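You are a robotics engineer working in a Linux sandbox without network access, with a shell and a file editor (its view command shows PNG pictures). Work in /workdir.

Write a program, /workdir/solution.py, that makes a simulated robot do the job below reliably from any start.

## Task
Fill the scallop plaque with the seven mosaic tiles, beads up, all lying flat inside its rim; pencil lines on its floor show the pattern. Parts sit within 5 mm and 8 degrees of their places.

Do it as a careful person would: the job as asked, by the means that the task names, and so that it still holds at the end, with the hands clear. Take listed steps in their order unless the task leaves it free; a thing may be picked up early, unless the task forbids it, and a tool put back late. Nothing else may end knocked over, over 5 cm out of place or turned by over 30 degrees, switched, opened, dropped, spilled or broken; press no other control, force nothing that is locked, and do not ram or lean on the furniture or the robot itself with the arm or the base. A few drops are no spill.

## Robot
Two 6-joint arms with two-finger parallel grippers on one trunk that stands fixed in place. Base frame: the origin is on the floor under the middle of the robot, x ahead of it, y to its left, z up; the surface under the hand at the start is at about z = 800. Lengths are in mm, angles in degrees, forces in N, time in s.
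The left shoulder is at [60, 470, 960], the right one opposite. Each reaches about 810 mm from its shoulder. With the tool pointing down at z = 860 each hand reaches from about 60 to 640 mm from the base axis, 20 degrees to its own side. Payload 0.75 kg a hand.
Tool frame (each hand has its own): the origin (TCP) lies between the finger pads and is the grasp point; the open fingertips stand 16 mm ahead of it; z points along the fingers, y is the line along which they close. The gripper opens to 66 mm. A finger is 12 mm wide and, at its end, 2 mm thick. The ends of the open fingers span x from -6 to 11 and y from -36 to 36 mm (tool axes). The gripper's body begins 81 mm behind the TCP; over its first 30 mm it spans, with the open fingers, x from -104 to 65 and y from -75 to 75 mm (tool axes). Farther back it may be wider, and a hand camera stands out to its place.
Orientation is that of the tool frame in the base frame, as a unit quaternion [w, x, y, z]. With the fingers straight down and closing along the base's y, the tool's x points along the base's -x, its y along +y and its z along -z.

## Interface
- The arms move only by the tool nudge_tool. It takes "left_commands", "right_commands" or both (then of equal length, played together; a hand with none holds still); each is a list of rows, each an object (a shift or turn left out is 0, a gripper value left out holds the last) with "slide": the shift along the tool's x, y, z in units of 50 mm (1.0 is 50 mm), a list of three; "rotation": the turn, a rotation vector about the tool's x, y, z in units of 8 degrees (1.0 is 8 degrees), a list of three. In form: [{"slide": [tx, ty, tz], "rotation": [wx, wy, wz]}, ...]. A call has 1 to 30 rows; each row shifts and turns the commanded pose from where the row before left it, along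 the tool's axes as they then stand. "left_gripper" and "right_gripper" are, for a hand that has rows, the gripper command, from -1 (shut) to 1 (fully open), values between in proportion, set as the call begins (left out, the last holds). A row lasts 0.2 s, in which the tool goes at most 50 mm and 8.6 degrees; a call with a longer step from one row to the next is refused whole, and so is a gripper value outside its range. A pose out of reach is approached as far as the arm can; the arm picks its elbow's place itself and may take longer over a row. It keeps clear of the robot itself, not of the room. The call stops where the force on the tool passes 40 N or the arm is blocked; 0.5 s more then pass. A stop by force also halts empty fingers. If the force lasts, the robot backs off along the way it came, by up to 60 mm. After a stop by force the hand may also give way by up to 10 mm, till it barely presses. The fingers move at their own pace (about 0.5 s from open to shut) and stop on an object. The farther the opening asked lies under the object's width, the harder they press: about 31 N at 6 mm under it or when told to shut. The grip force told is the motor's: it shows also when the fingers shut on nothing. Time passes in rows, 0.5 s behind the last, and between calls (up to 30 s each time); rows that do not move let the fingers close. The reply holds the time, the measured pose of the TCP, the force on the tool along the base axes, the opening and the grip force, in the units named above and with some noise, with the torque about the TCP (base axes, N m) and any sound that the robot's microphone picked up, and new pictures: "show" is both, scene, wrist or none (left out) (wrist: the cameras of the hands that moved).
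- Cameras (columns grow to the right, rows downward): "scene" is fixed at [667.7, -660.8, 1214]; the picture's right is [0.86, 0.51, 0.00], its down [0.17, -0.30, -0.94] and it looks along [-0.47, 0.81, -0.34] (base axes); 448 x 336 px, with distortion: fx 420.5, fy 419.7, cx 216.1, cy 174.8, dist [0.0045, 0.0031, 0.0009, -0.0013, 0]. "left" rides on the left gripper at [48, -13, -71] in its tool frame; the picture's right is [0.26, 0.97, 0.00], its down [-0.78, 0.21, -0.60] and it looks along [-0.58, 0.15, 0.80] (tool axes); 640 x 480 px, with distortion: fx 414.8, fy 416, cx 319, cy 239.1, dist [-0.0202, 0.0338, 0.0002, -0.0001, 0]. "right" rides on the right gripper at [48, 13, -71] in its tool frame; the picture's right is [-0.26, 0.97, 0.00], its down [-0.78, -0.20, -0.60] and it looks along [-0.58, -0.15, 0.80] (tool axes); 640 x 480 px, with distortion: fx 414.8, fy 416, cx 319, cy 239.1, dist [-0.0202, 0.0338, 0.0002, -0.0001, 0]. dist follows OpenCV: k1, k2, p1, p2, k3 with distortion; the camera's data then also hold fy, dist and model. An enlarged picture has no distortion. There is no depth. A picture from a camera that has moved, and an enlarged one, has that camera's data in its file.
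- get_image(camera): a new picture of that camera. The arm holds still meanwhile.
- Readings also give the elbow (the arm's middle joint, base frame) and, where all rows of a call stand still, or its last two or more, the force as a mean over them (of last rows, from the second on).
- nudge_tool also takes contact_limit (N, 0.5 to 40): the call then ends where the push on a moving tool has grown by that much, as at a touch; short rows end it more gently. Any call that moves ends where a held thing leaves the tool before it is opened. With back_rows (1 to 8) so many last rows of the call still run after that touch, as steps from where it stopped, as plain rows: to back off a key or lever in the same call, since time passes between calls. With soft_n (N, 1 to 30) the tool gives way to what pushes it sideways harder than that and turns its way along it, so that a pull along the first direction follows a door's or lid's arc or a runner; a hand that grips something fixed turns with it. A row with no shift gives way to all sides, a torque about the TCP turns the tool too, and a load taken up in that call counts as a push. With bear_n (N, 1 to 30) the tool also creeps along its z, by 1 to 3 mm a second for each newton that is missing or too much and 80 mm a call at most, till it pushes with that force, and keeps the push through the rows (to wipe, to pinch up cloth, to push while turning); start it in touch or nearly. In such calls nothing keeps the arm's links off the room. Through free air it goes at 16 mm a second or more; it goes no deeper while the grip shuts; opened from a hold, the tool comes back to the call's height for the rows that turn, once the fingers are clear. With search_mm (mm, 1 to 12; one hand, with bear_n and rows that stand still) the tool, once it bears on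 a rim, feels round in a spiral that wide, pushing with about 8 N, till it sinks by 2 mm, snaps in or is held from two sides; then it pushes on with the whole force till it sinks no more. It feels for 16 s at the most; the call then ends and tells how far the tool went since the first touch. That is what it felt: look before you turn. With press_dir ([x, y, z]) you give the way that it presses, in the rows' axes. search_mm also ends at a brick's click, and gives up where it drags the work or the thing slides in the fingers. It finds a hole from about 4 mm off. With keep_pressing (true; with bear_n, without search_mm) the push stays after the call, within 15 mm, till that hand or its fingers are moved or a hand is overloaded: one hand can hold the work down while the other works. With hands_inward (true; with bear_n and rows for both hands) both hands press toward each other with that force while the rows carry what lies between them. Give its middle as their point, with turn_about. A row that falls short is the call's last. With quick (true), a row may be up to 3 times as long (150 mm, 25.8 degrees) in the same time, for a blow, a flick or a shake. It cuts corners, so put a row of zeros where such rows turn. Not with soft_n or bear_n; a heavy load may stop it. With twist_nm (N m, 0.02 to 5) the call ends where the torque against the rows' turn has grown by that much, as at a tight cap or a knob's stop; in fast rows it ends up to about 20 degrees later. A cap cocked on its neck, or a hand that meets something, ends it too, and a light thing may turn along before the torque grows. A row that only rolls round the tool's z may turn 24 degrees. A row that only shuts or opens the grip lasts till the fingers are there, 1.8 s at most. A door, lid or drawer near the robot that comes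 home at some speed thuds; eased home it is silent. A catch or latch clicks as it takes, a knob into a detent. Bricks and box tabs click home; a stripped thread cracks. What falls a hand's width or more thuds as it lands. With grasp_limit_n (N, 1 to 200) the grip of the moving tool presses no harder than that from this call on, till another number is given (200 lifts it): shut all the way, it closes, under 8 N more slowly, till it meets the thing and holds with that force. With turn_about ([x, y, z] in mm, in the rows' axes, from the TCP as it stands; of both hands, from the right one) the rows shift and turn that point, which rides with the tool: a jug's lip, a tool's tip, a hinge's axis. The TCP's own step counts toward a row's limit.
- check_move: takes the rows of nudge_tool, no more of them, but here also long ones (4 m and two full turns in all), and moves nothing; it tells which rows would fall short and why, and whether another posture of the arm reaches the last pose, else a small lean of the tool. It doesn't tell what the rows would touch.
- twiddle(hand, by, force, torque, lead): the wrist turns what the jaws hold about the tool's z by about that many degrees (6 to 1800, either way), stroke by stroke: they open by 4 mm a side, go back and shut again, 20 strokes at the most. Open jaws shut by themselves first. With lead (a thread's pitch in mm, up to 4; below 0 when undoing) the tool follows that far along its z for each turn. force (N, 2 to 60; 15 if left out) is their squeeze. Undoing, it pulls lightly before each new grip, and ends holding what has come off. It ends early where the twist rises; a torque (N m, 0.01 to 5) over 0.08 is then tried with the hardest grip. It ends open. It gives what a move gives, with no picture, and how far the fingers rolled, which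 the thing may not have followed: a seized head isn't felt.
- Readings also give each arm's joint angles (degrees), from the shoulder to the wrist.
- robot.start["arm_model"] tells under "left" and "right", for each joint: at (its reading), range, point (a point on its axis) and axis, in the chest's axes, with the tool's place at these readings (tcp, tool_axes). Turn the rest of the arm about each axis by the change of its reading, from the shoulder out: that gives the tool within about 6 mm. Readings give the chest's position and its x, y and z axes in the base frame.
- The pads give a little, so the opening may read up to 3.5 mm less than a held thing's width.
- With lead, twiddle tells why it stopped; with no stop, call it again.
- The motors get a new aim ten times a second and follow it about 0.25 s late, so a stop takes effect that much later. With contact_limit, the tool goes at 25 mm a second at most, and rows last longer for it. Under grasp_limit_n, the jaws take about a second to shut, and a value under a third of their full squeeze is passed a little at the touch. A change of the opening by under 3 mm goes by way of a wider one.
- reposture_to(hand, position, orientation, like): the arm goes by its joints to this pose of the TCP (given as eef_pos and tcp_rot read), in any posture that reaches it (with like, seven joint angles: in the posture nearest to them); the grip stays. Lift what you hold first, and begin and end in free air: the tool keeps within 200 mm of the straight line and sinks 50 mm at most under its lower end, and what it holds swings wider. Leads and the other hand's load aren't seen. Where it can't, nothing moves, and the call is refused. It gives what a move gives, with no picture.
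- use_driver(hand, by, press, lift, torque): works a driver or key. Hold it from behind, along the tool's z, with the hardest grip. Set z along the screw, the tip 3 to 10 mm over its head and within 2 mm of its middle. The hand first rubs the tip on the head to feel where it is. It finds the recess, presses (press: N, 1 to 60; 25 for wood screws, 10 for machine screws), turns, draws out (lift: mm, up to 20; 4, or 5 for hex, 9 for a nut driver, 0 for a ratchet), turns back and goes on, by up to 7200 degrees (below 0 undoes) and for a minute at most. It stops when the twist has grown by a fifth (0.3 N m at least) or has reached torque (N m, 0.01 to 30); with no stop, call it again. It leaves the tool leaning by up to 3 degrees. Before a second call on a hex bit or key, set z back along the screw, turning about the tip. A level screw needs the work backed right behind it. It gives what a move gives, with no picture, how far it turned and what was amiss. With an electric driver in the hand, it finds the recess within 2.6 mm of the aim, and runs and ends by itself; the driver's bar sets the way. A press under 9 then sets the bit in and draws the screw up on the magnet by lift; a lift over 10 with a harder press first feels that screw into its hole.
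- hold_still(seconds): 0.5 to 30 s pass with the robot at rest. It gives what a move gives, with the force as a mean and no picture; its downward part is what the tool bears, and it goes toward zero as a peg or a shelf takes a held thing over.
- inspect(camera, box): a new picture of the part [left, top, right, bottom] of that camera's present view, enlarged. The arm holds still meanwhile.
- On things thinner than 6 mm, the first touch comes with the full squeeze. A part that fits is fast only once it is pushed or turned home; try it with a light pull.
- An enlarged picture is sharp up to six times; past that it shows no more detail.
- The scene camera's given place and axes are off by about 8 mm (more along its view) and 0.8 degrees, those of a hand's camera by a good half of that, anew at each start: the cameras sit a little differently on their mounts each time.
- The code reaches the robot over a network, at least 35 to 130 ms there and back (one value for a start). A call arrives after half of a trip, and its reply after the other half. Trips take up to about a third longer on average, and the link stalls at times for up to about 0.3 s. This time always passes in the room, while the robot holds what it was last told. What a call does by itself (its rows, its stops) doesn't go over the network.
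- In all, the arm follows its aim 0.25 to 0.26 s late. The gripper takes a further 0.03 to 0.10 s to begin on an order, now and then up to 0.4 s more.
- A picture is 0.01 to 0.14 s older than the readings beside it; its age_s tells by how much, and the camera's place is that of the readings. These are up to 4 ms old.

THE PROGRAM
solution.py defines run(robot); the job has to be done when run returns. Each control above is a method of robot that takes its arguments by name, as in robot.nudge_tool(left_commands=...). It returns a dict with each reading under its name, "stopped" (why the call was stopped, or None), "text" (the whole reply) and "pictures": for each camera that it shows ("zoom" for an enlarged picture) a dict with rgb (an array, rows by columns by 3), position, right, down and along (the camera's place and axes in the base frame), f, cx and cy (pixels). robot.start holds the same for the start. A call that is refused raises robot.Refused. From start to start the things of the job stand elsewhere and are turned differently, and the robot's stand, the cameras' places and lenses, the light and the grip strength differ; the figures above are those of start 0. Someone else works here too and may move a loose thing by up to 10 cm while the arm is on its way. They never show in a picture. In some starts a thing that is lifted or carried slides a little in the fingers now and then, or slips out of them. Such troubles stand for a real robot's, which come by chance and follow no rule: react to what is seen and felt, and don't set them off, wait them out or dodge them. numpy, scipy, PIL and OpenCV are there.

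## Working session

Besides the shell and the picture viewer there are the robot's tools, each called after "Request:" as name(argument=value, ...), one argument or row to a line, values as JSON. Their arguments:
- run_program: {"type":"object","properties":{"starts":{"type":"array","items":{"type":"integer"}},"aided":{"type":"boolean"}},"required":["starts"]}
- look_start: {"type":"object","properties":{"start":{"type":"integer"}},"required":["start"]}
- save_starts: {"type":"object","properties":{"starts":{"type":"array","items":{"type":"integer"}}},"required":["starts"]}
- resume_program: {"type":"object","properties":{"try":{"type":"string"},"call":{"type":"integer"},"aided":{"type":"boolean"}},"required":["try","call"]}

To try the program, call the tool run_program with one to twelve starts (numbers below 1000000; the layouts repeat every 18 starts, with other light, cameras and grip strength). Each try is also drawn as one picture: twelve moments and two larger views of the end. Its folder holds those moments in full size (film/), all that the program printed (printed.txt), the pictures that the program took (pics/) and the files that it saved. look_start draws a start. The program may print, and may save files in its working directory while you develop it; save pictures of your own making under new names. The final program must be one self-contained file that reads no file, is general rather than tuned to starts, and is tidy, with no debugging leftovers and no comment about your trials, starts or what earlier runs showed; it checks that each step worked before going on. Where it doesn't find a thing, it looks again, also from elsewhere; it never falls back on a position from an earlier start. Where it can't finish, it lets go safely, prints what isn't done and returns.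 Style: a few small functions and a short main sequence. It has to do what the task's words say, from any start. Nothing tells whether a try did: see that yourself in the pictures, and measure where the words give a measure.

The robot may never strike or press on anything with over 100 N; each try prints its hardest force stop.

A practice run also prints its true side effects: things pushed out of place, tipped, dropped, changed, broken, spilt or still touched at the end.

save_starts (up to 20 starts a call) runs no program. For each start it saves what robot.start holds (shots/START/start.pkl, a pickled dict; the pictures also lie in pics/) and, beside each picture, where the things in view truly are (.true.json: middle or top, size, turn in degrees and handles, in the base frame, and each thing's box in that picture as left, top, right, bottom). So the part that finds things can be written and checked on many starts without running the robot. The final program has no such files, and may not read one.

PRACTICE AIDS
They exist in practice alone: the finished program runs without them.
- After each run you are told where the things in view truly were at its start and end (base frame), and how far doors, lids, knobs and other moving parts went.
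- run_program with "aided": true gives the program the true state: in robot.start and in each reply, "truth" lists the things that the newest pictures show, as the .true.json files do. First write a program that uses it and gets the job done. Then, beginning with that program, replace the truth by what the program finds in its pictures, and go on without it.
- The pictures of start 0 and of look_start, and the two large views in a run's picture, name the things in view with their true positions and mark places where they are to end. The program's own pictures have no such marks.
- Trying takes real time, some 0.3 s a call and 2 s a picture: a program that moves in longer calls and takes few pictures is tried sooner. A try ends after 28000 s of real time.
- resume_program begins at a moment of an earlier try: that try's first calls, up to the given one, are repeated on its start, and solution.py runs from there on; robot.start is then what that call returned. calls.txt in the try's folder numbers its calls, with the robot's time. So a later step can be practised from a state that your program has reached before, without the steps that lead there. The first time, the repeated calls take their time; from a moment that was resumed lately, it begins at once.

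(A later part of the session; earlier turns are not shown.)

```bash
cd /workdir; ls; ls dev dev/src runs; cat dev/build.sh; cat dev/src/a_geo.py
```

```text
dev
pics
runs
shots
solution.py
start0
dev:
ba.py
ba_plaque.py
ba_tiles.py
ba_tiles2.py
base.py
build.sh
cells.py
col.py
core.py
fing.py
geo.py
js.py
js2.py
m0.png
m1.png
m2.png
m3.png
m4.png
m5.png
mg.py
mont.py
outl.py
ov.py
plaque_ba.pkl
rim_stack.npy
scale.py
src
t1.py
t2.py
tiles_ba.pkl
track0.py
tv.py
v.png
v2.png

dev/src:
a_geo.py
b_vis.py
c_arm.py
d_job.py
z_dbg.py

runs:
002_start1
003_start0
004_start14
005_start0
006_start0
007_start0
008_start2
009_start0
009_start9
010_start0
010_start3
010_start7
010_start9
cd /workdir/dev/src; cat a_geo.py b_vis.py c_arm.py d_job.py > ../core.py
if [ "$1" = final ]; then cp ../core.py /workdir/solution.py; else cat ../core.py $1 z_dbg.py > /workdir/solution.py; fi
"""Fill the scallop plaque with its seven mosaic tiles.

Each tile is taken by its bead and guided into its cell by the hand's camera: models of the
tiles and of the plaque are fitted to the edges in the pictures. A tile that no arm can bring
to its cell in one go is set down on a free spot of the table and taken up anew.
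Lengths are in mm, angles in degrees, and poses are 4 x 4 matrices.
"""
import itertools

import cv2
import numpy as np
from numpy.linalg import inv, norm
from scipy.optimize import minimize
from scipy.spatial.transform import Rotation


class Setback(Exception):
    """A step did not work out; the tile has to be looked for and tried again."""


# ---------------------------------------------------------------- poses

def pose(shift=(0, 0, 0), turn=(0, 0, 0)):
    matrix = np.eye(4)
    matrix[:3, :3] = Rotation.from_rotvec(turn, degrees=True).as_matrix()
    matrix[:3, 3] = shift
    return matrix


def flat(x, y, z, yaw=0):
    return pose((x, y, z), (0, 0, yaw))


def up(height):
    return flat(0, 0, height)


def between(a, b):
    """The shift and the turn that lead from pose a to pose b, in the axes of a."""
    step = inv(a) @ b
    return np.r_[step[:3, 3], Rotation.from_matrix(step[:3, :3]).as_rotvec(degrees=True)]


def apply(matrix, points):
    return points @ matrix[:3, :3].T + matrix[:3, 3]


def at_height(polygon, z):
    return np.c_[polygon, np.full(len(polygon), z)]


def circle(radius, corners):
    angle = np.arange(corners) * 2 * np.pi / corners
    return radius * np.c_[np.cos(angle), np.sin(angle)]


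def mirrored(half):
    return np.r_[half, np.array(half)[::-1] * (-1, 1)]


def sides(polygon):
    """Outward normals and offsets of the sides of a counter-clockwise polygon."""
    normals = (np.roll(polygon, -1, 0) - polygon)[:, ::-1] * (1, -1)
    normals /= norm(normals, axis=1, keepdims=True)
    return normals, (normals * polygon).sum(1)


# ---------------------------------------------------------------- the parts

TABLE, FLOOR, RIM = 800., 16., 22.5
THICK, BEAD_TOP, BEAD_RADIUS, CAP_RADIUS = 6.5, 22.8, 9., 5.
WELL = mirrored([(24.24, -65.46), (81.05, 2.94), (67.57, 31.88), (44.97, 53.4), (15.77, 65.05)])
SHELL = mirrored([
    (41.5, -78.7), (44.7, -75.5), (44.7, -58.3), (89.2, -4.7), (91.6, -.4), (92.1, 3.6), (89.2, 12.1), (89.7, 15.8),
    (89.3, 21), (87, 26.6), (84.4, 29.9), (79.1, 34), (76.3, 38.9), (72.7, 42.8), (69.6, 51), (65.7, 55.1),
    (60.9, 57.8), (54.9, 59.4), (49.6, 63.5), (46, 65.1), (41.8, 70.2), (36.3, 73.7), (30.7, 75), (22.7, 74.3),
    (18.9, 75.6), (12.4, 76.3), (7.5, 79.2), (2.5, 80.7)])
HUBS = np.array([(-28.75, -34.99), (21.68, -24.39), (23.42, 5.98), (20.11, 11.01), (-10.78, 20.53), (-23.21, 12.44)])
SPOKES = np.array([(-37.48, -45.33), (38.18, -45.62), (79.6, 5.96), (40.56, 55.46), (-13.53, 64.79), (-68.3, 23.73)])
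# name: hue, chroma, place of the bead and outline of the tile in the plaque; in the order of laying
TILES = {
    'yellow': (89, 48, (1.2, -47.1), [(-23.9, -64.7), (23.9, -64.7), (38.6, -47), (21.5, -24.9), (-28.5, -35.4), (-38.4, -47.2)]),
    'teal': (192, 25, (-48.7, -6.1), [(-70.5, 23.8), (-80.2, 3.1), (-39.1, -46.4), (-29.2, -34.8), (-23.8, 12.1)]),
    'blue': (273, 26, (45.3, -13.3), [(39.3, -46.2), (80.2, 3.1), (79.1, 5.5), (23.9, 5.5), (22.2, -24.2)]),
    'purple': (304, 35, (-34.5, 36), [(-14, 64.3), (-15.6, 64.3), (-44.6, 52.8), (-66.9, 31.4), (-70.1, 24.7), (-23.3, 13), (-11.3, 20.8)]),
    'orange': (52, 44, (48.1, 23.9), [(78.6, 6.5), (66.9, 31.4), (44.6, 52.8), (40.6, 54.3), (20.7, 11.1), (23.7, 6.5)]),
    'green': (140, 36, (10.1, 41.2), [(39.7, 54.7), (15.6, 64.3), (-13, 64.3), (-10.3, 20.9), (19.8, 11.6)]),
    'pink': (24, 25, (-3, -7.3), [(-28.2, -34.4), (21.2, -24), (22.9, 5.8), (19.8, 10.6), (-10.7, 20), (-22.7, 12.1)]),
}
COLOUR = {name: tile[:2] for name, tile in TILES.items()} | {'gold': (88, 42), 'wood': (91, 13)}
CELL = {name: flat(*tile[2], FLOOR) for name, tile in TILES.items()}
OUTLINE = {name: np.subtract(tile[3], tile[2]) for name, tile in TILES.items()}
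FINGER = np.array([(-6.6, 33.85, -4.3), (-1.3, 32.75, 15.2), (8.6, 32.75, 15.2), (8.6, 34.35, 15.2), (13, 41.4, -4.3)])


def edge_points(path, closed=True, trim=1.2):
    """Points along a path, with its direction; the channel of an edge is higher to its left."""
    rows = []
    for a, b in zip(path, np.roll(path, -1, 0) if closed else path[1:]):
        length = norm(b - a)
        way = (b - a) / length
        spots = np.arange(trim + (length - 2 * trim) % 1.5 / 2, length - trim, 1.5) if trim else [length / 2]
        rows += [np.r_[a + way * spot, way] for spot in spots]
    return np.array(rows)


def prism(polygon, bottom, top, grow=0.):
    """A convex solid as rows of planes (normal, offset)."""
    normals, offsets = sides(polygon)
    return np.r_[np.c_[normals, 0 * offsets, offsets + grow], [(0, 0, 1, top + grow), (0, 0, -1, grow - bottom)]]


def plaque_edges():
    strokes = [*zip(HUBS, np.roll(HUBS, -1, 0)), *zip(HUBS, SPOKES)]
    parts = [edge_points(at_height(WELL[::-1], RIM))]
    for stroke in strokes:
        for line in np.array(stroke), np.array(stroke[::-1]):
            parts.append(edge_points(at_height(line - .45 * sides(line)[0][0], FLOOR + .3), False, 3))
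    return {'light': np.concatenate(parts), 'wood': edge_points(at_height(SHELL, RIM))}


def tile_edges(name):
    slab = [edge_points(at_height(OUTLINE[name], z)) for z in (THICK, 0)]
    return {name: np.concatenate(slab), 'gold': edge_points(at_height(circle(CAP_RADIUS, 30), BEAD_TOP), trim=0)}


def solids(name, grow):
    if name == 'plaque':
        inner = zip(WELL, np.roll(WELL, -1, 0))
        return [prism(np.array([a, a * 1.12, b * 1.12, b]), 0, RIM, -.3) for a, b in inner]
    return [prism(OUTLINE[name], 0, THICK, grow), prism(circle(BEAD_RADIUS + 1, 10), THICK, BEAD_TOP - .5)]


EDGES = {name: tile_edges(name) for name in TILES} | {'plaque': plaque_edges()}
EDGES['fingers'] = {'dark': np.r_[edge_points(FINGER[::-1], False, .6), edge_points(FINGER * (1, -1, 1), False, .6)]}
```

```bash
cd /workdir; cat dev/src/b_vis.py
```

```text
# ---------------------------------------------------------------- seeing

def white_of(picture):
    rgb = picture['rgb'].reshape(-1, 3) / 255
    level = rgb.min(1)
    return np.median(rgb[level >= np.percentile(level, 80)], 0)


def camera_of(picture):
    axes = np.c_[picture['right'], picture['down'], picture['along']]
    return pose(picture['position'], Rotation.from_matrix(axes).as_rotvec(degrees=True))


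class View:
    """A picture without distortion and colour cast, with the pose of its camera."""

    def __init__(self, picture, white, correction=np.eye(4)):
        f, cx, cy, rgb = picture['f'], picture['cx'], picture['cy'], picture['rgb']
        self.lens = np.array([(f, 0, cx), (0, f, cy), (0, 0, 1.)])
        lens = np.array([(f, 0, cx), (0, picture.get('fy', f), cy), (0, 0, 1.)])
        maps = cv2.initUndistortRectifyMap(lens, picture.get('dist'), None, self.lens, rgb.shape[1::-1], cv2.CV_32F)
        rgb = cv2.remap(np.float32(rgb / 255 * .8 / white), *maps, cv2.INTER_LINEAR, borderMode=cv2.BORDER_REPLICATE)
        self.lab = cv2.cvtColor(cv2.GaussianBlur(rgb, (0, 0), .7), cv2.COLOR_RGB2Lab)
        self.chroma = norm(self.lab[..., 1:], axis=2)
        dark = np.uint8((self.lab[..., 0] < 28) & (self.chroma < 7) | (self.lab[..., 0] < 14))
        self.hidden = cv2.dilate(cv2.morphologyEx(dark, cv2.MORPH_OPEN, np.ones((9, 9))), np.ones((9, 9))) > 0
        self.camera = correction @ camera_of(picture)
        self.channels = {'dark': -self.lab[..., 0] / 40}

    def channel(self, name):
        """How much of a colour each pixel has; NaN where the robot hides the view."""
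        if name not in self.channels:
            if name == 'light':
                level = self.lab[..., 0] / 30
            elif name == 'tinted':
                level = self.chroma / 16
            else:
                hue, chroma = COLOUR[name]
                turned = (self.lab[..., 1] + 1j * self.lab[..., 2]) * np.exp(-1j * np.radians(hue))
                level = np.clip((turned.real - 1.3 * np.maximum(abs(turned.imag) - 3, 0)) / chroma, 0, 1.3)
                level += (name == 'wood') * self.lab[..., 0] / 30
            self.channels[name] = np.float32(np.where(self.hidden, np.nan, level))
        return self.channels[name]

    def project(self, points):
        rays = apply(inv(self.camera), points) @ self.lens.T
        return rays[..., :2] / np.maximum(rays[..., 2:], 1)

    def sample(self, image, pixels):
        return cv2.remap(image, np.float32(pixels), None, cv2.INTER_LINEAR, borderValue=np.nan)


def in_sight(points, eye, blockers):
    """Which points can be seen from the eye past the given (name, pose, growth) of things."""
    clear = np.ones(len(points), bool)
    for name, place, grow in blockers:
        start, end = apply(inv(place), points), apply(inv(place), eye)
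        for planes in solids(name, grow):
            slope = (end - start) @ planes[:, :3].T + 1e-9
            cut = (planes[:, 3] - start @ planes[:, :3].T) / slope
            clear &= np.where(slope < 0, cut, 0).max(1).clip(0) >= np.where(slope > 0, cut, 1).min(1)
    return clear


def edge_offsets(view, channel, points, ways, reach):
    """For edge points in camera axes: the way to the picture's edge, its gradient and its weight."""
    slant = points[:, :2] / points[:, 2:]
    normal = (ways[:, :2] - slant * ways[:, 2:])[:, ::-1] * (-1, 1)
    normal /= norm(normal, axis=1, keepdims=True)
    scale = view.lens[0, 0] / points[:, 2:]
    sigma = np.maximum(reach * scale, 1.1)
    steps = np.linspace(-3, 3, 41) * sigma
    pixels = (slant * view.lens[0, 0] + view.lens[:2, 2])[:, None] + steps[..., None] * normal[:, None]
    profile = view.sample(view.channel(channel), pixels)
    drop = np.nan_to_num(-np.diff(profile) - .012 * np.diff(steps)).clip(0)
    steps = (steps[:, 1:] + steps[:, :-1]) / 2
    pull = drop * np.exp(-.5 * (steps / sigma) ** 2)
    mass = pull.sum(1)
    offset = (pull * steps).sum(1) / (mass + 1e-6) / scale[:, 0]
    weight = np.where(np.isnan(profile[:, 20]), np.nan, mass ** 2 / (mass ** 2 + .15 ** 2))
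    return offset, np.c_[normal, -(normal * slant).sum(1)], weight


def fit(view, guess, members, slack, reach=4., around=None):
    """Fit a rigid group of things, {name: pose in the group}, to the edges in a view.

    slack tells how far the guess may be off along and about each axis, and around holds other
    things that may be in the way. Gives the pose, the share of the edge points in sight that
    lie on an edge, and their number.
    """
    parts = [(channel, apply(place, edge[:, :3]), edge[:, 3:] @ place[:3, :3].T)
             for name, place in members.items() for channel, edge in EDGES[name].items()]
    points = np.concatenate([part[1] for part in parts])
    place, firmness = guess, np.diag(.7 ** 2 / np.square(slack))
    for step, sigma in enumerate(np.r_[np.geomspace(reach, .3, 14), [.3] * 4]):
        to_camera = inv(view.camera) @ place
        if step % 6 == 0:
            blockers = [(name, spot, -.3) for name, spot in members.items() if name != 'fingers']
            blockers += [(name, inv(place) @ spot, margin) for name, (spot, margin) in (around or {}).items()]
            seen = in_sight(points, inv(to_camera)[:3, 3], blockers)
        found = [edge_offsets(view, channel, apply(to_camera, spots), ways @ to_camera[:3, :3].T, sigma)
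                 for channel, spots, ways in parts]
        offset, gradient, weight = map(np.concatenate, zip(*found))
        used = seen & ~np.isnan(weight)
        gradient = gradient @ to_camera[:3, :3]
        rows = np.c_[gradient, np.radians(np.cross(points, gradient))][used]
        weighted = rows.T * weight[used]
        change = np.linalg.solve(weighted @ rows + firmness, weighted @ offset[used] + firmness @ between(place, guess))
        place = place @ pose(change[:3], change[3:])
    return place, weight[used].sum() / (used.sum() + 10), int(used.sum())


def guesses(view, name, near, radius):
    """Places near a point where the colours look like the thing lying flat, the best first."""
    if name == 'plaque':
        outline, channel, top, pitch, hole = SHELL, 'tinted', RIM - 4, 4., 0
    else:
        outline, channel, top, pitch, hole = OUTLINE[name], name, THICK, 2., 6
    half, count = 28, int(radius / pitch) + 28
    grid = np.stack(np.meshgrid(*[np.arange(-count, count + 1) * pitch] * 2, [top]), -1)[:, :, 0] + near
    ground = np.nan_to_num((view.sample(view.channel(channel), view.project(grid)) - .38) * 4).clip(-1, 1)
    peaks = []
    for yaw in range(0, 360, 8):
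        corners = apply(flat(0, 0, 0, yaw), at_height(outline, 0))[:, :2] / pitch + half
        inside = cv2.fillPoly(np.zeros((2 * half + 1,) * 2, np.float32), [np.int32(corners * 16)], 1, shift=4)
        stamp = cv2.circle(2 * inside - cv2.dilate(inside, np.ones((9, 9))), (half, half), hole, 0, -1)
        _, score, _, (i, j) = cv2.minMaxLoc(cv2.matchTemplate(ground, stamp / abs(stamp).sum(), cv2.TM_CCORR))
        peaks.append((score, flat(*grid[j + half, i + half] - (0, 0, top), yaw)))
    tops = [now for before, now, after in zip(peaks[-1:] + peaks, peaks, peaks[1:] + peaks)
            if now[0] >= max(before[0], after[0])]
    tops.sort(key=lambda peak: -peak[0])
    return [place for score, place in tops[:5] if score > max(.35, tops[0][0] - .2)]


def locate(view, name, near, radius, members=None, expected=None, around=None):
    """The best fit of a thing near a point, as (pose, share of its edges found), or None."""
    members = members or {name: np.eye(4)}
    starts = [(guess, 0) for guess in guesses(view, name, near, radius)]
    starts += [(expected, .06)] if expected is not None else []
    best = None, 0
    for guess, credit in starts:
        place, share, count = fit(view, guess, members, (20, 20, 12, 3, 3, 15), 5. if name == 'plaque' else 3., around)
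        if share + credit > best[1] and count > (200 if name == 'plaque' else 80) and abs(place[2, 3] - TABLE - 10) < 40:
            best = place, share + credit
    return best if best[1] > .56 else None
```

```bash
cd /workdir; cat dev/src/c_arm.py
```

```text
# ---------------------------------------------------------------- the arms

SHOULDER = {'left': (60, 470, 960), 'right': (60, -470, 960)}
UPPER_ARM, FOREARM, HAND = 305.94, 300., 200.
LOWEST, HIGHEST = np.array([(-170, -85, 4, -170, 8, -174), (170, 80.5, 160, 170, 125, 174)])
DOWN = pose(turn=(0, 180, 0))
WIDE, NARROW = 66, 31


def joints(side, tools):
    """Swing, lift, bend, roll, pitch and spin of an arm for tool poses; the bend is 0 out of reach."""
    x, y, z = np.moveaxis(tools[..., :3, 3] - HAND * tools[..., :3, 2] - SHOULDER[side], -1, 0)
    bend = np.arccos(np.clip((x * x + y * y + z * z - UPPER_ARM ** 2 - FOREARM ** 2) / (2 * UPPER_ARM * FOREARM), -1, 1))
    lift = np.arctan2(np.hypot(x, y), z) - np.arctan2(FOREARM * np.sin(bend), UPPER_ARM + FOREARM * np.cos(bend))
    swing = np.arctan2(y, x)
    forearm = Rotation.from_euler('ZY', np.stack([swing, lift + bend], -1).reshape(-1, 2)).inv().as_matrix()
    hand = forearm.reshape(*x.shape, 3, 3) @ tools[..., :3, :3]
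    roll, spin = np.arctan2(hand[..., 1, 2], hand[..., 0, 2]), np.arctan2(hand[..., 2, 1], -hand[..., 2, 0])
    return np.degrees(np.stack([swing, lift, bend, roll, np.arccos(hand[..., 2, 2].clip(-1, 1)), spin], -1))


def tool_at(side, angles):
    swing, lift, bend, roll, pitch, spin = angles
    return (flat(*SHOULDER[side], swing) @ pose(turn=(0, lift, 0)) @ pose((0, 0, UPPER_ARM), (0, bend, 0))
            @ flat(0, 0, FOREARM, roll) @ pose(turn=(0, pitch, 0)) @ flat(0, 0, HAND, spin))


class Arm:
    """One arm with its camera. It sags, so its aim is corrected from the readings."""

    def __init__(self, robot, side):
        self.robot, self.side = robot, side
        self.read(robot.start)
        self.white = white_of(robot.start['pictures'][side])
        self.mount = inv(self.tool) @ camera_of(robot.start['pictures'][side])
        self.mount_error = np.eye(4)
        self.aim = None

    def read(self, reply):
        w, *axis = reply[self.side + '_tcp_rot']
        self.tool = pose(reply[self.side + '_eef_pos'], Rotation.from_quat([*axis, w]).as_rotvec(degrees=True))
        self.angles = joints(self.side, self.tool)
        self.gap = reply[self.side + '_finger_gap']
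        return reply

    def view(self, picture):
        self.tool = camera_of(picture) @ inv(self.mount)
        self.angles = joints(self.side, self.tool)
        return View(picture, self.white, self.tool @ self.mount_error @ inv(self.tool))

    def look(self):
        return self.view(self.robot.get_image(camera=self.side)['pictures'][self.side])

    def look_closely(self, point, half):
        """An enlarged view round a point, reaching half pixels to each side."""
        column, row = self.look().project(point[None])[0].clip((half, .75 * half), (640 - half, 480 - .75 * half))
        box = [int(column - half), int(row - .75 * half), int(column + half), int(row + .75 * half)]
        return self.view(self.robot.inspect(camera=self.side, box=box)['pictures']['zoom'])

    def calibrate(self, view):
        """Learn from the open fingers how the camera sits on its mount."""
        fingers, share, _ = fit(view, self.tool, {'fingers': np.eye(4)}, (4, 4, 4, .2, .2, .2), 5.)
        if share > .7:
            self.mount_error = inv(fingers) @ self.tool @ self.mount_error
        return share > .7

    def take_over(self):
        """Give the arm a known aim, a little above where it is."""
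        goal = up(15) @ self.tool
        *axis, w = Rotation.from_matrix(goal[:3, :3]).as_quat().tolist()
        self.aim = joints(self.side, goal)
        try:
            self.read(self.robot.reposture_to(hand=self.side, position=goal[:3, 3].tolist(), orientation=[w, *axis]))
        except self.robot.Refused:
            self.aim = self.angles

    def steer(self, aim, gap=None, speed=200., rest=0):
        """Move the aim evenly in the joints, and set the fingers' opening."""
        aim = np.clip(aim, LOWEST, HIGHEST)
        for count in itertools.count(1):
            path = [tool_at(self.side, angles) for angles in np.linspace(self.aim, aim, count + 1)]
            steps = np.array([between(a, b) for a, b in zip(path, path[1:])])
            if norm(steps[:, :3], axis=1).max() <= speed / 5 and norm(steps[:, 3:], axis=1).max() <= 8.4:
                break
        rows = [{'slide': (step[:3] / 50).tolist(), 'rotation': (step[3:] / 8).tolist()} for step in steps] + [{}] * rest
        grip = {} if gap is None else {self.side + '_gripper': 2 * gap / WIDE - 1}
        self.aim = aim
        for first in range(0, len(rows), 30):
            reply = self.read(self.robot.nudge_tool(**{self.side + '_commands': rows[first:first + 30]}, **grip))
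            if reply['stopped']:
                self.take_over()
                raise Setback(f"the {self.side} arm was stopped: {reply['stopped']}")

    def grip(self, gap):
        self.steer(self.aim, gap, rest=3)

    def step(self, goal, **options):
        """One move that makes up for the difference between the reading and the goal."""
        angles = joints(self.side, goal)
        if angles[2] == 0 or abs(angles - angles.clip(LOWEST, HIGHEST)).max() > 3:
            raise Setback(f'the {self.side} arm does not reach there')
        lead = (self.aim - self.angles).clip(-4, 4)
        self.steer(angles + lead, **options)

    def go(self, goal, within=5., tries=3, **options):
        for _ in range(tries):
            self.step(goal, **options)
            if norm(between(goal, self.tool) * (1, 1, 1, .5, .5, .5)) < within:
                break

    def rise(self, height, **options):
        self.go(up(height) @ self.tool, **options)

    def touch_down(self, goal):
        """Sink toward the goal in short steps until the hand no longer follows; tells if it met something."""
        lead, stalls = self.aim - self.angles, -3
        while self.tool[2, 3] > goal[2, 3] and stalls < 2:
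            height = self.tool[2, 3]
            self.step(up(height - 4 - goal[2, 3]) @ goal)
            if height - self.tool[2, 3] > 2:
                lead, stalls = self.aim - self.angles, 0
            else:
                stalls += 1
        self.steer(joints(self.side, up(2) @ self.tool) + lead)
        return stalls == 2


# ---------------------------------------------------------------- planning

YAWS, LEANS = np.array(list(itertools.product(range(0, 360, 15), (0, 9, -9, 17, -17, 24, -24, -30, -35)))).T
ATTITUDES = np.array([flat(0, 0, 0, yaw) @ DOWN @ pose(turn=(0, lean, 0)) for yaw, lean in zip(YAWS, LEANS)])
GRASPS = np.array([up(THICK + 10 + .05 * abs(lean)) @ attitude @ flat(-3, 0, -10) for attitude, lean in zip(ATTITUDES, LEANS)])
CARRY = 62


def viewpoints(distance):
    """Tool poses, one for each attitude, from which a point shows above the fingers."""
    return up(15) @ ATTITUDES @ flat(.36 * distance - 48, 0, 71 - .93 * distance)


def strain(side, tools):
    """How awkward tool poses are for an arm; infinite where the joints have no room to spare."""
    angles = joints(side, tools)
    room = ((angles > LOWEST + (5, 5, 13, 5, 17, 9)) & (angles < HIGHEST - (5, 3, 5, 60, 3, 9))).all(-1)
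    return np.where(room, (np.maximum(45 - angles[..., 2], 0) / 14) ** 2 + (angles[..., 5] / 150) ** 4, np.inf)


def efforts(side, places):
    """For tile poses and each grasp: the effort of working there, and the spin of the wrist."""
    places = places[..., None, :, :]
    poses = places @ GRASPS, up(CARRY) @ places @ GRASPS, places @ viewpoints(190)
    effort = np.max([strain(side, tools) for tools in poses], 0) + (LEANS / np.where(LEANS < 0, 17, 22)) ** 2
    return effort, joints(side, poses[0])[..., 5]


def carrying(start, end):
    """The cost of carrying a tile with each grasp, from the efforts at both ends."""
    twist = abs(start[1] - end[1])
    return 2 + start[0] + end[0] + twist / 200 + np.where(twist > 110, abs(LEANS), 0)


def laying(side, plaque, name):
    """The efforts at a cell; grasps count less whose camera looks on from over the plaque."""
    effort, spin = efforts(side, plaque @ CELL[name])
    facing = ATTITUDES[:, :2, 0] @ CELL[name][:2, 3] / 50
    return 2 * effort + (1 + facing) * .8, spin


def route(place, plaque, name, spots, penalty):
    """The first leg of a tile's cheapest way to its cell: (cost, side, grasp, spot or None)."""
    stops = np.array([flat(x, y, TABLE, yaw) for x, y in spots for yaw in range(0, 360, 30)]).reshape(-1, 4, 4)
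    first, options, onward = {}, [], []
    for side in SHOULDER:
        effort, spin = efforts(side, place)
        start, end, stop = (effort + penalty[side], spin), laying(side, plaque, name), efforts(side, stops)
        direct = carrying(start, end)
        options.append((direct.min(), side, direct.argmin(), None))
        first[side] = carrying(start, stop)
        onward.append(carrying(stop, end).min(1))
    for side, cost in first.items() if len(stops) else ():
        cost = cost + np.min(onward, 0).clip(0, 60)[:, None] + 2
        stop, grasp = np.unravel_index(cost.argmin(), cost.shape)
        options.append((cost.min(), side, grasp, stops[stop]))
    return min(options, key=lambda option: option[0])


def clearances(name, place, laid):
    """The gaps that a tile at a place in the plaque leaves to the rim's sides and to the laid tiles."""
    def corners(tile, spot):
        return apply(spot, at_height(OUTLINE[tile], 0))[:, :2]

    def beyond(polygon, points):
        normals, offsets = sides(polygon)
        return (points @ normals.T - offsets).min(0).max()

    own, (normals, offsets) = corners(name, place), sides(WELL)
    others = [corners(other, spot) for other, spot in laid.items() if other != name]
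    return np.r_[(offsets - own @ normals.T).min(0), [max(beyond(own, other), beyond(other, own)) for other in others]]


def best_place(name, cost):
    """The pose near a tile's cell with the least cost(pose, its offset from the cell)."""
    def at(x):
        return CELL[name] @ flat(x[0], x[1], 0, x[2])

    simplex = np.r_[np.zeros((1, 3)), np.eye(3)]
    return at(minimize(lambda x: cost(at(x), x), np.zeros(3), method='Nelder-Mead', options={'initial_simplex': simplex}).x)


def entry_place(name, laid):
    """Where a tile goes down with the most room on all sides."""
    return best_place(name, lambda place, x: np.exp(-2 * clearances(name, place, laid)).sum() + .001 * x @ x)


def snug_place(name, laid):
    """Where a tile leaves the most room to the cells that are still empty."""
    def cost(place, x):
        coming = {other: CELL[other] for other in TILES if other not in laid and other != name}
        room = np.exp(-.7 * clearances(name, place, coming)[len(WELL):]).sum()
        return room + 3 * (np.minimum(clearances(name, place, laid), 0) ** 2).sum() + .01 * x @ x

    return best_place(name, cost)
```

```bash
cd /workdir; cat dev/src/d_job.py; cat dev/src/z_dbg.py
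```

```text
# ---------------------------------------------------------------- the job

LOOKOUTS = {'left': [(400, 150), (400, 380), (560, 150), (560, 380), (260, 200), (260, 420), (400, 560)],
            'right': [(380, -160), (380, 40), (540, -160), (540, 40), (240, -100), (380, -360), (540, -340)]}
GROUND = np.stack(np.meshgrid(np.arange(150, 600, 10.), np.arange(-350, 550, 10.), [TABLE]), -1)[:, :, 0]


class Job:
    """What is known of the table, and the steps that get one tile after the other into the plaque."""

    def __init__(self, robot):
        self.arms = {side: Arm(robot, side) for side in SHOULDER}
        self.places = {}
        self.laid = {}
        self.bare = np.zeros(GROUND.shape[:2], bool)
        self.penalty = {name: {side: np.zeros(len(GRASPS)) for side in SHOULDER} for name in TILES}
        self.held = None
        for arm in self.arms.values():
            arm.calibrated = arm.calibrate(arm.view(robot.start['pictures'][arm.side]))
            self.scan(arm.view(robot.start['pictures'][arm.side]))
        for arm in self.arms.values():
            arm.take_over()

    def group(self):
        return {'plaque': np.eye(4), **self.laid}

    def missing(self):
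        return [name for name in ('plaque', *TILES) if name not in self.places and name not in self.laid]

    def scan(self, view):
        """Note the missing things that a view shows, and where the table is bare."""
        for name in self.missing():
            found = locate(view, name, (430, 100, TABLE), 450, self.group() if name == 'plaque' else None)
            if found and found[1] > .62:
                self.places[name] = flat(*found[0][:2, 3], TABLE, np.degrees(np.arctan2(found[0][1, 0], found[0][0, 0])))
        pixels = view.project(GROUND)
        self.bare |= (view.sample(view.channel('light'), pixels) > 1.8) & (view.sample(view.channel('tinted'), pixels) < .5)

    def free_spots(self, name):
        """Spots on the table with room for a tile."""
        disc = cv2.getStructuringElement(cv2.MORPH_ELLIPSE, (11, 11)).astype(np.float32)
        free = cv2.filter2D(np.float32(self.bare), -1, disc / disc.sum(), borderType=cv2.BORDER_CONSTANT) > .95
        for other, place in self.places.items():
            free &= norm(GROUND - place[:3, 3], axis=2) > (0 if other == name else 155 if other == 'plaque' else 100)
        return GROUND[::3, ::3][free[::3, ::3] & (GROUND[::3, ::3, 0] < 520)][:, :2]

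    def use(self, side):
        """The arm of this side, with the other one out of its way."""
        for arm in self.arms.values():
            if arm.side != side:
                self.park(arm)
        return self.arms[side]

    def park(self, arm):
        rest = flat(330, SHOULDER[arm.side][1], 1040) @ DOWN
        if norm(between(rest, arm.tool)[:3]) > 80:
            arm.step(rest, gap=WIDE)

    def survey_from(self, arm, point, distance):
        """Take the arm to where its camera has a point in view from above."""
        tools = flat(*point[:2], TABLE) @ viewpoints(distance)
        cost = strain(arm.side, tools) + abs(LEANS - 17) / 15 + abs(joints(arm.side, tools)[:, 5] - arm.angles[5]) / 150
        if np.isfinite(cost.min()):
            arm.step(tools[cost.argmin()], gap=WIDE, rest=1)
        return np.isfinite(cost.min())

    def survey(self, at_least=0):
        """Look over the table with both hands until every thing is found."""
        for side, points in LOOKOUTS.items():
            for index, point in enumerate(points):
                if (index < at_least or index < 4 and self.missing()) and self.survey_from(self.use(side), point, 340):
                    self.scan(self.arms[side].look())

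    def find_tile(self, arm, name, radius):
        around = {other: (self.places['plaque'] @ spot, -.3) for other, spot in self.group().items()}
        near = self.places.pop(name)
        found = locate(arm.look(), name, (*near[:2, 3], near[2, 3]), radius, expected=near)
        if not found:
            raise Setback(f'the {name} tile is not where it was')
        self.places[name] = found[0]
        return found[0]

    def pick(self, arm, name, grasp, target):
        """Take a tile by its bead and lift it; tells whether the grasp still suited the tile."""
        arm.go(self.places[name] @ viewpoints(190)[grasp], 8, 2, gap=WIDE, rest=1)
        place = self.find_tile(arm, name, 130)
        if not np.isfinite(carrying(efforts(arm.side, place), efforts(arm.side, target))[grasp]):
            return False
        arm.go(up(26) @ place @ GRASPS[grasp], 4, 2, rest=1)
        place = self.find_tile(arm, name, 60)
        arm.go(up(20) @ place @ GRASPS[grasp], 2.5, gap=NARROW + 6)
        arm.go(up(4) @ place @ GRASPS[grasp], 2, 1, speed=60)
        for _ in range(3):
            arm.go(place @ GRASPS[grasp], 1.5, speed=60)
            place = self.find_tile(arm, name, 20)
            if norm(between(place @ GRASPS[grasp], arm.tool)[:3]) < 2:
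                break
        arm.grip(0)
        self.held = inv(arm.tool) @ place
        self.held[1, 3] -= apply(self.held, np.array([0, 0, 15]))[1]
        arm.go(up(CARRY) @ arm.tool, speed=120)
        self.check_hold(arm, name, arm.look())
        return True

    def check_hold(self, arm, name, view):
        """Measure how the tile sits in the fingers."""
        place, share, _ = fit(view, arm.tool @ self.held, {name: np.eye(4)}, (3, 3, 3, 4, 4, 5), 2.5)
        if arm.gap < 10 or share < .45:
            raise Setback(f'the {name} tile is not in the hand')
        self.held = inv(arm.tool) @ place
        return place

    def carry(self, arm, place, **options):
        arm.go(place @ inv(self.held), **options)

    def let_go(self, arm, name):
        self.places[name] = arm.tool @ self.held
        arm.grip(NARROW)
        self.held = None
        arm.rise(32, speed=100)

    def set_down(self, arm, name, spot):
        self.carry(arm, up(CARRY) @ spot)
        self.carry(arm, up(22) @ spot, tries=1)
        if not arm.touch_down(up(-30) @ spot @ inv(self.held)):
            raise Setback('no table was felt')
        self.let_go(arm, name)
        arm.rise(45, tries=2)

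    def track(self, arm, name, reach):
        """Look at the held tile and the plaque; gives the tile's pose in the plaque."""
        view = arm.look()
        tile = self.check_hold(arm, name, view)
        slack = np.array((1, 1, 1, .3, .3, .4)) * reach
        offsets = itertools.product((0, -reach, reach), repeat=2) if reach > 5 else [(0, 0)]
        fits = [fit(view, self.places['plaque'] @ flat(x, y, 0), self.group(), slack, min(reach, 5), {name: (tile, 1.5)})
                for x, y in offsets]
        plaque, share, count = max(fits, key=lambda found: found[1] * found[2] ** .5)
        if share < .5:
            raise Setback('the plaque is not where it was')
        self.places['plaque'] = plaque
        return inv(plaque) @ tile

    def guide(self, arm, name, place, within, tries, reach=2):
        """Bring the held tile to a pose in the plaque by sight; gives what is left of the way."""
        for _ in range(tries):
            self.carry(arm, self.places['plaque'] @ place, within=within, speed=60)
            error = between(place, self.track(arm, name, reach))
            if norm(error * (1, 1, .4, .2, .2, .5)) < within * 1.3:
                break
        return error

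    def lay(self, arm, name):
        """Put the held tile into its cell and push it snug."""
        entry = entry_place(name, self.laid)
        self.carry(arm, up(CARRY - 10) @ self.places['plaque'] @ entry, rest=1)
        self.track(arm, name, 14)
        self.guide(arm, name, up(30) @ entry, 2.5, 2, 4)
        for _ in range(5):
            self.guide(arm, name, up(14) @ entry, 1.5, 1)
            self.guide(arm, name, up(THICK + 2.5) @ entry, .6, 3)
            self.carry(arm, self.places['plaque'] @ up(-1) @ entry, tries=1, speed=30)
            error = between(entry, self.track(arm, name, 2))
            if error[2] < 3 and norm(error[3:5]) < 4:
                break
        else:
            raise Setback(f'the {name} tile does not go in')
        if len(self.laid) < len(TILES) - 1:
            self.guide(arm, name, snug_place(name, self.laid), .5, 2)
        self.let_go(arm, name)

    def inspect(self, arm, name):
        """Look at the plaque from above and keep as laid the tiles that lie flat in their cells."""
        tiles = {**self.laid, name: inv(self.places['plaque']) @ self.places.pop(name)}
        arm.rise(40, tries=1, gap=WIDE)
        self.survey_from(arm, self.places['plaque'][:2, 3], 300)
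        view = arm.look_closely(self.places['plaque'][:3, 3], 190)
        found = locate(view, 'plaque', (*self.places['plaque'][:2, 3], TABLE), 60, {'plaque': np.eye(4), **tiles}, self.places['plaque'])
        if not found:
            raise Setback('the plaque is not where it was')
        plaque = self.places['plaque'] = found[0]
        self.laid = {}
        for tile, spot in tiles.items():
            around = {other: (plaque @ place, -.3) for other, place in {'plaque': np.eye(4), **tiles}.items() if other != tile}
            free, share, _ = fit(view, plaque @ spot, {tile: np.eye(4)}, (3, 3, 2, 5, 5, 4), 2., around)
            error = between(plaque @ CELL[tile], free)
            if share > .45 and norm(error[:2]) < 4 and abs(error[5]) < 6 and norm(error[3:5]) < 3.5:
                level = plaque @ CELL[tile] @ flat(*error[:2], 0, error[5])
                self.laid[tile] = inv(plaque) @ fit(view, level, {tile: np.eye(4)}, (3, 3, .01, .01, .01, 4), 1., around)[0]
            elif share > .45:
                self.places[tile] = free

    def advance(self, name):
        """Bring a tile one leg nearer to its cell."""
        plaque = self.places['plaque']
        cost, side, grasp, spot = route(self.places[name], plaque, name, self.free_spots(name), self.penalty[name])
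        if not np.isfinite(cost):
            raise Setback(f'the {name} tile is out of reach')
        self.arm = arm = self.use(side)
        if self.pick(arm, name, grasp, plaque @ CELL[name] if spot is None else spot):
            if spot is None:
                self.lay(arm, name)
                self.inspect(arm, name)
            else:
                self.set_down(arm, name, spot)


def run(robot):
    job = Job(robot)
    job.survey(2)
    for _ in range(25):
        todo = [name for name in TILES if name not in job.laid]
        if not todo or job.missing():
            break
        try:
            job.advance(todo[0])
        except Setback as setback:
            print(setback)
            break
    print('laid', list(job.laid), 'missing', job.missing())


# ---------------------------------------------------------------- development logging
import pickle, time, traceback, sys
np.set_printoptions(precision=1, suppress=True, linewidth=220)
_L = dict(calls=[], fits=[], notes=[]); _n = [0]; _t = [0.]; _txt = open('trace.txt', 'w')
def note(*a):
    print(f'[{_n[0]} {_t[0]:.0f}]', *a, file=_txt, flush=True)
class _Robot:
    def __init__(s, r): s._r = r; s.start = r.start; s.Refused = r.Refused
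    def __getattr__(s, name):
        def call(**k):
            r = getattr(s._r, name)(**k); _n[0] += 1; _t[0] = r.get('t', _t[0])
            for c, p in (r.get('pictures') or {}).items(): p['tag'] = (_n[0], c)
            _L['calls'].append((name, k, {a: b for a, b in r.items() if a != 'pictures'}))
            if r['stopped'] or 'ound' in r['text']: note('TEXT', r['stopped'], [l for l in r['text'].split('\n') if 'ound' in l][:2])
            return r
        return call
_vinit = View.__init__
def _view(s, picture, white, correction=np.eye(4)):
    _vinit(s, picture, white, correction); s.tag = picture.get('tag'); s.args = ({k: v for k, v in picture.items() if k != 'rgb'}, white, correction)
    s.png = cv2.imencode('.png', picture['rgb'])[1]
    _L.setdefault('views', {})[s.tag] = (s.args, s.png)
View.__init__ = _view
_fit = fit
def fit(view, guess, members, slack, reach=4., around=None):
    r = _fit(view, guess, members, slack, reach, around)
    _L['fits'].append((view.tag, sys._getframe(1).f_code.co_name, guess, members, slack, reach, around, r))
    return r
def _wrap(cls, name, after):
    f = getattr(cls, name) if cls else globals()[name]
    def g(*a, **k):
        r = f(*a, **k); after(r, *a, **k); return r
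    setattr(cls, name, g) if cls else globals().__setitem__(name, g)
def _xyz(T): return between(np.eye(4), T)
_wrap(Arm, 'step', lambda r, s, goal, **k: note('   step', s.side[0], goal[:3, 3], 'err', s.tool[:3, 3] - goal[:3, 3], goal[:3, :3] @ between(goal, s.tool)[3:], 'lead', (s.aim - s.angles).round(2).tolist(), 'F', _L['calls'][-1][2].get(s.side + '_contact_force'), s.gap))
_wrap(None, 'route', lambda r, place, plaque, name, spots, *a: note('ROUTE', name, _xyz(place), len(spots), 'cost %.1f' % r[0], r[1], YAWS[r[2]], LEANS[r[2]], None if r[3] is None else _xyz(r[3])))
_wrap(None, 'locate', lambda r, view, name, *a, **k: r and note(' locate', name, _xyz(r[0]), '%.2f' % r[1]))
_wrap(Job, 'check_hold', lambda r, s, arm, name, view: note(' hold', name, 'bead', apply(s.held, np.array([0, 0, 16.5])), 'axis', np.degrees(s.held[:2, 2]), 'yaw %.1f' % np.degrees(np.arctan2(s.held[1, 0], -s.held[0, 0])), '%.2f' % _L['fits'][-1][-1][1], _L['fits'][-1][-1][2]))
_wrap(Job, 'track', lambda r, s, arm, name, reach: note(' track', name, between(CELL[name], r), 'clear %.1f' % clearances(name, r, s.laid).min(), 'plaque', _xyz(s.places['plaque']), '%.2f' % _L['fits'][-1][-1][1], _L['fits'][-1][-1][2]))
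_wrap(None, 'entry_place', lambda r, name, laid: note('ENTRY', name, between(CELL[name], r)[[0, 1, 5]], 'clear %.2f' % clearances(name, r, laid).min()))
_wrap(None, 'snug_place', lambda r, name, laid: note('SNUG', name, between(CELL[name], r)[[0, 1, 5]]))
_wrap(Job, 'inspect', lambda r, s, *a: note('LAID', *[f'{n} {between(CELL[n], p)[[0, 1, 5]]} {clearances(n, p, s.laid).min():.1f};' for n, p in s.laid.items()]))
_sinit = Setback.__init__
def _setback(s, *a): _sinit(s, *a); note('SETBACK', *a)
Setback.__init__ = _setback
_run = run
def run(robot):
    for c, p in robot.start['pictures'].items(): p['tag'] = (0, c)
    t0 = time.time()
    try: _run(_Robot(robot))
    except Exception: traceback.print_exc(); note(traceback.format_exc())
    print('calls', _n[0], 'robot s', _t[0], 'real s', round(time.time() - t0), 'cpu', round(time.process_time()))
    pickle.dump(_L, open('log.pkl', 'wb'))
```

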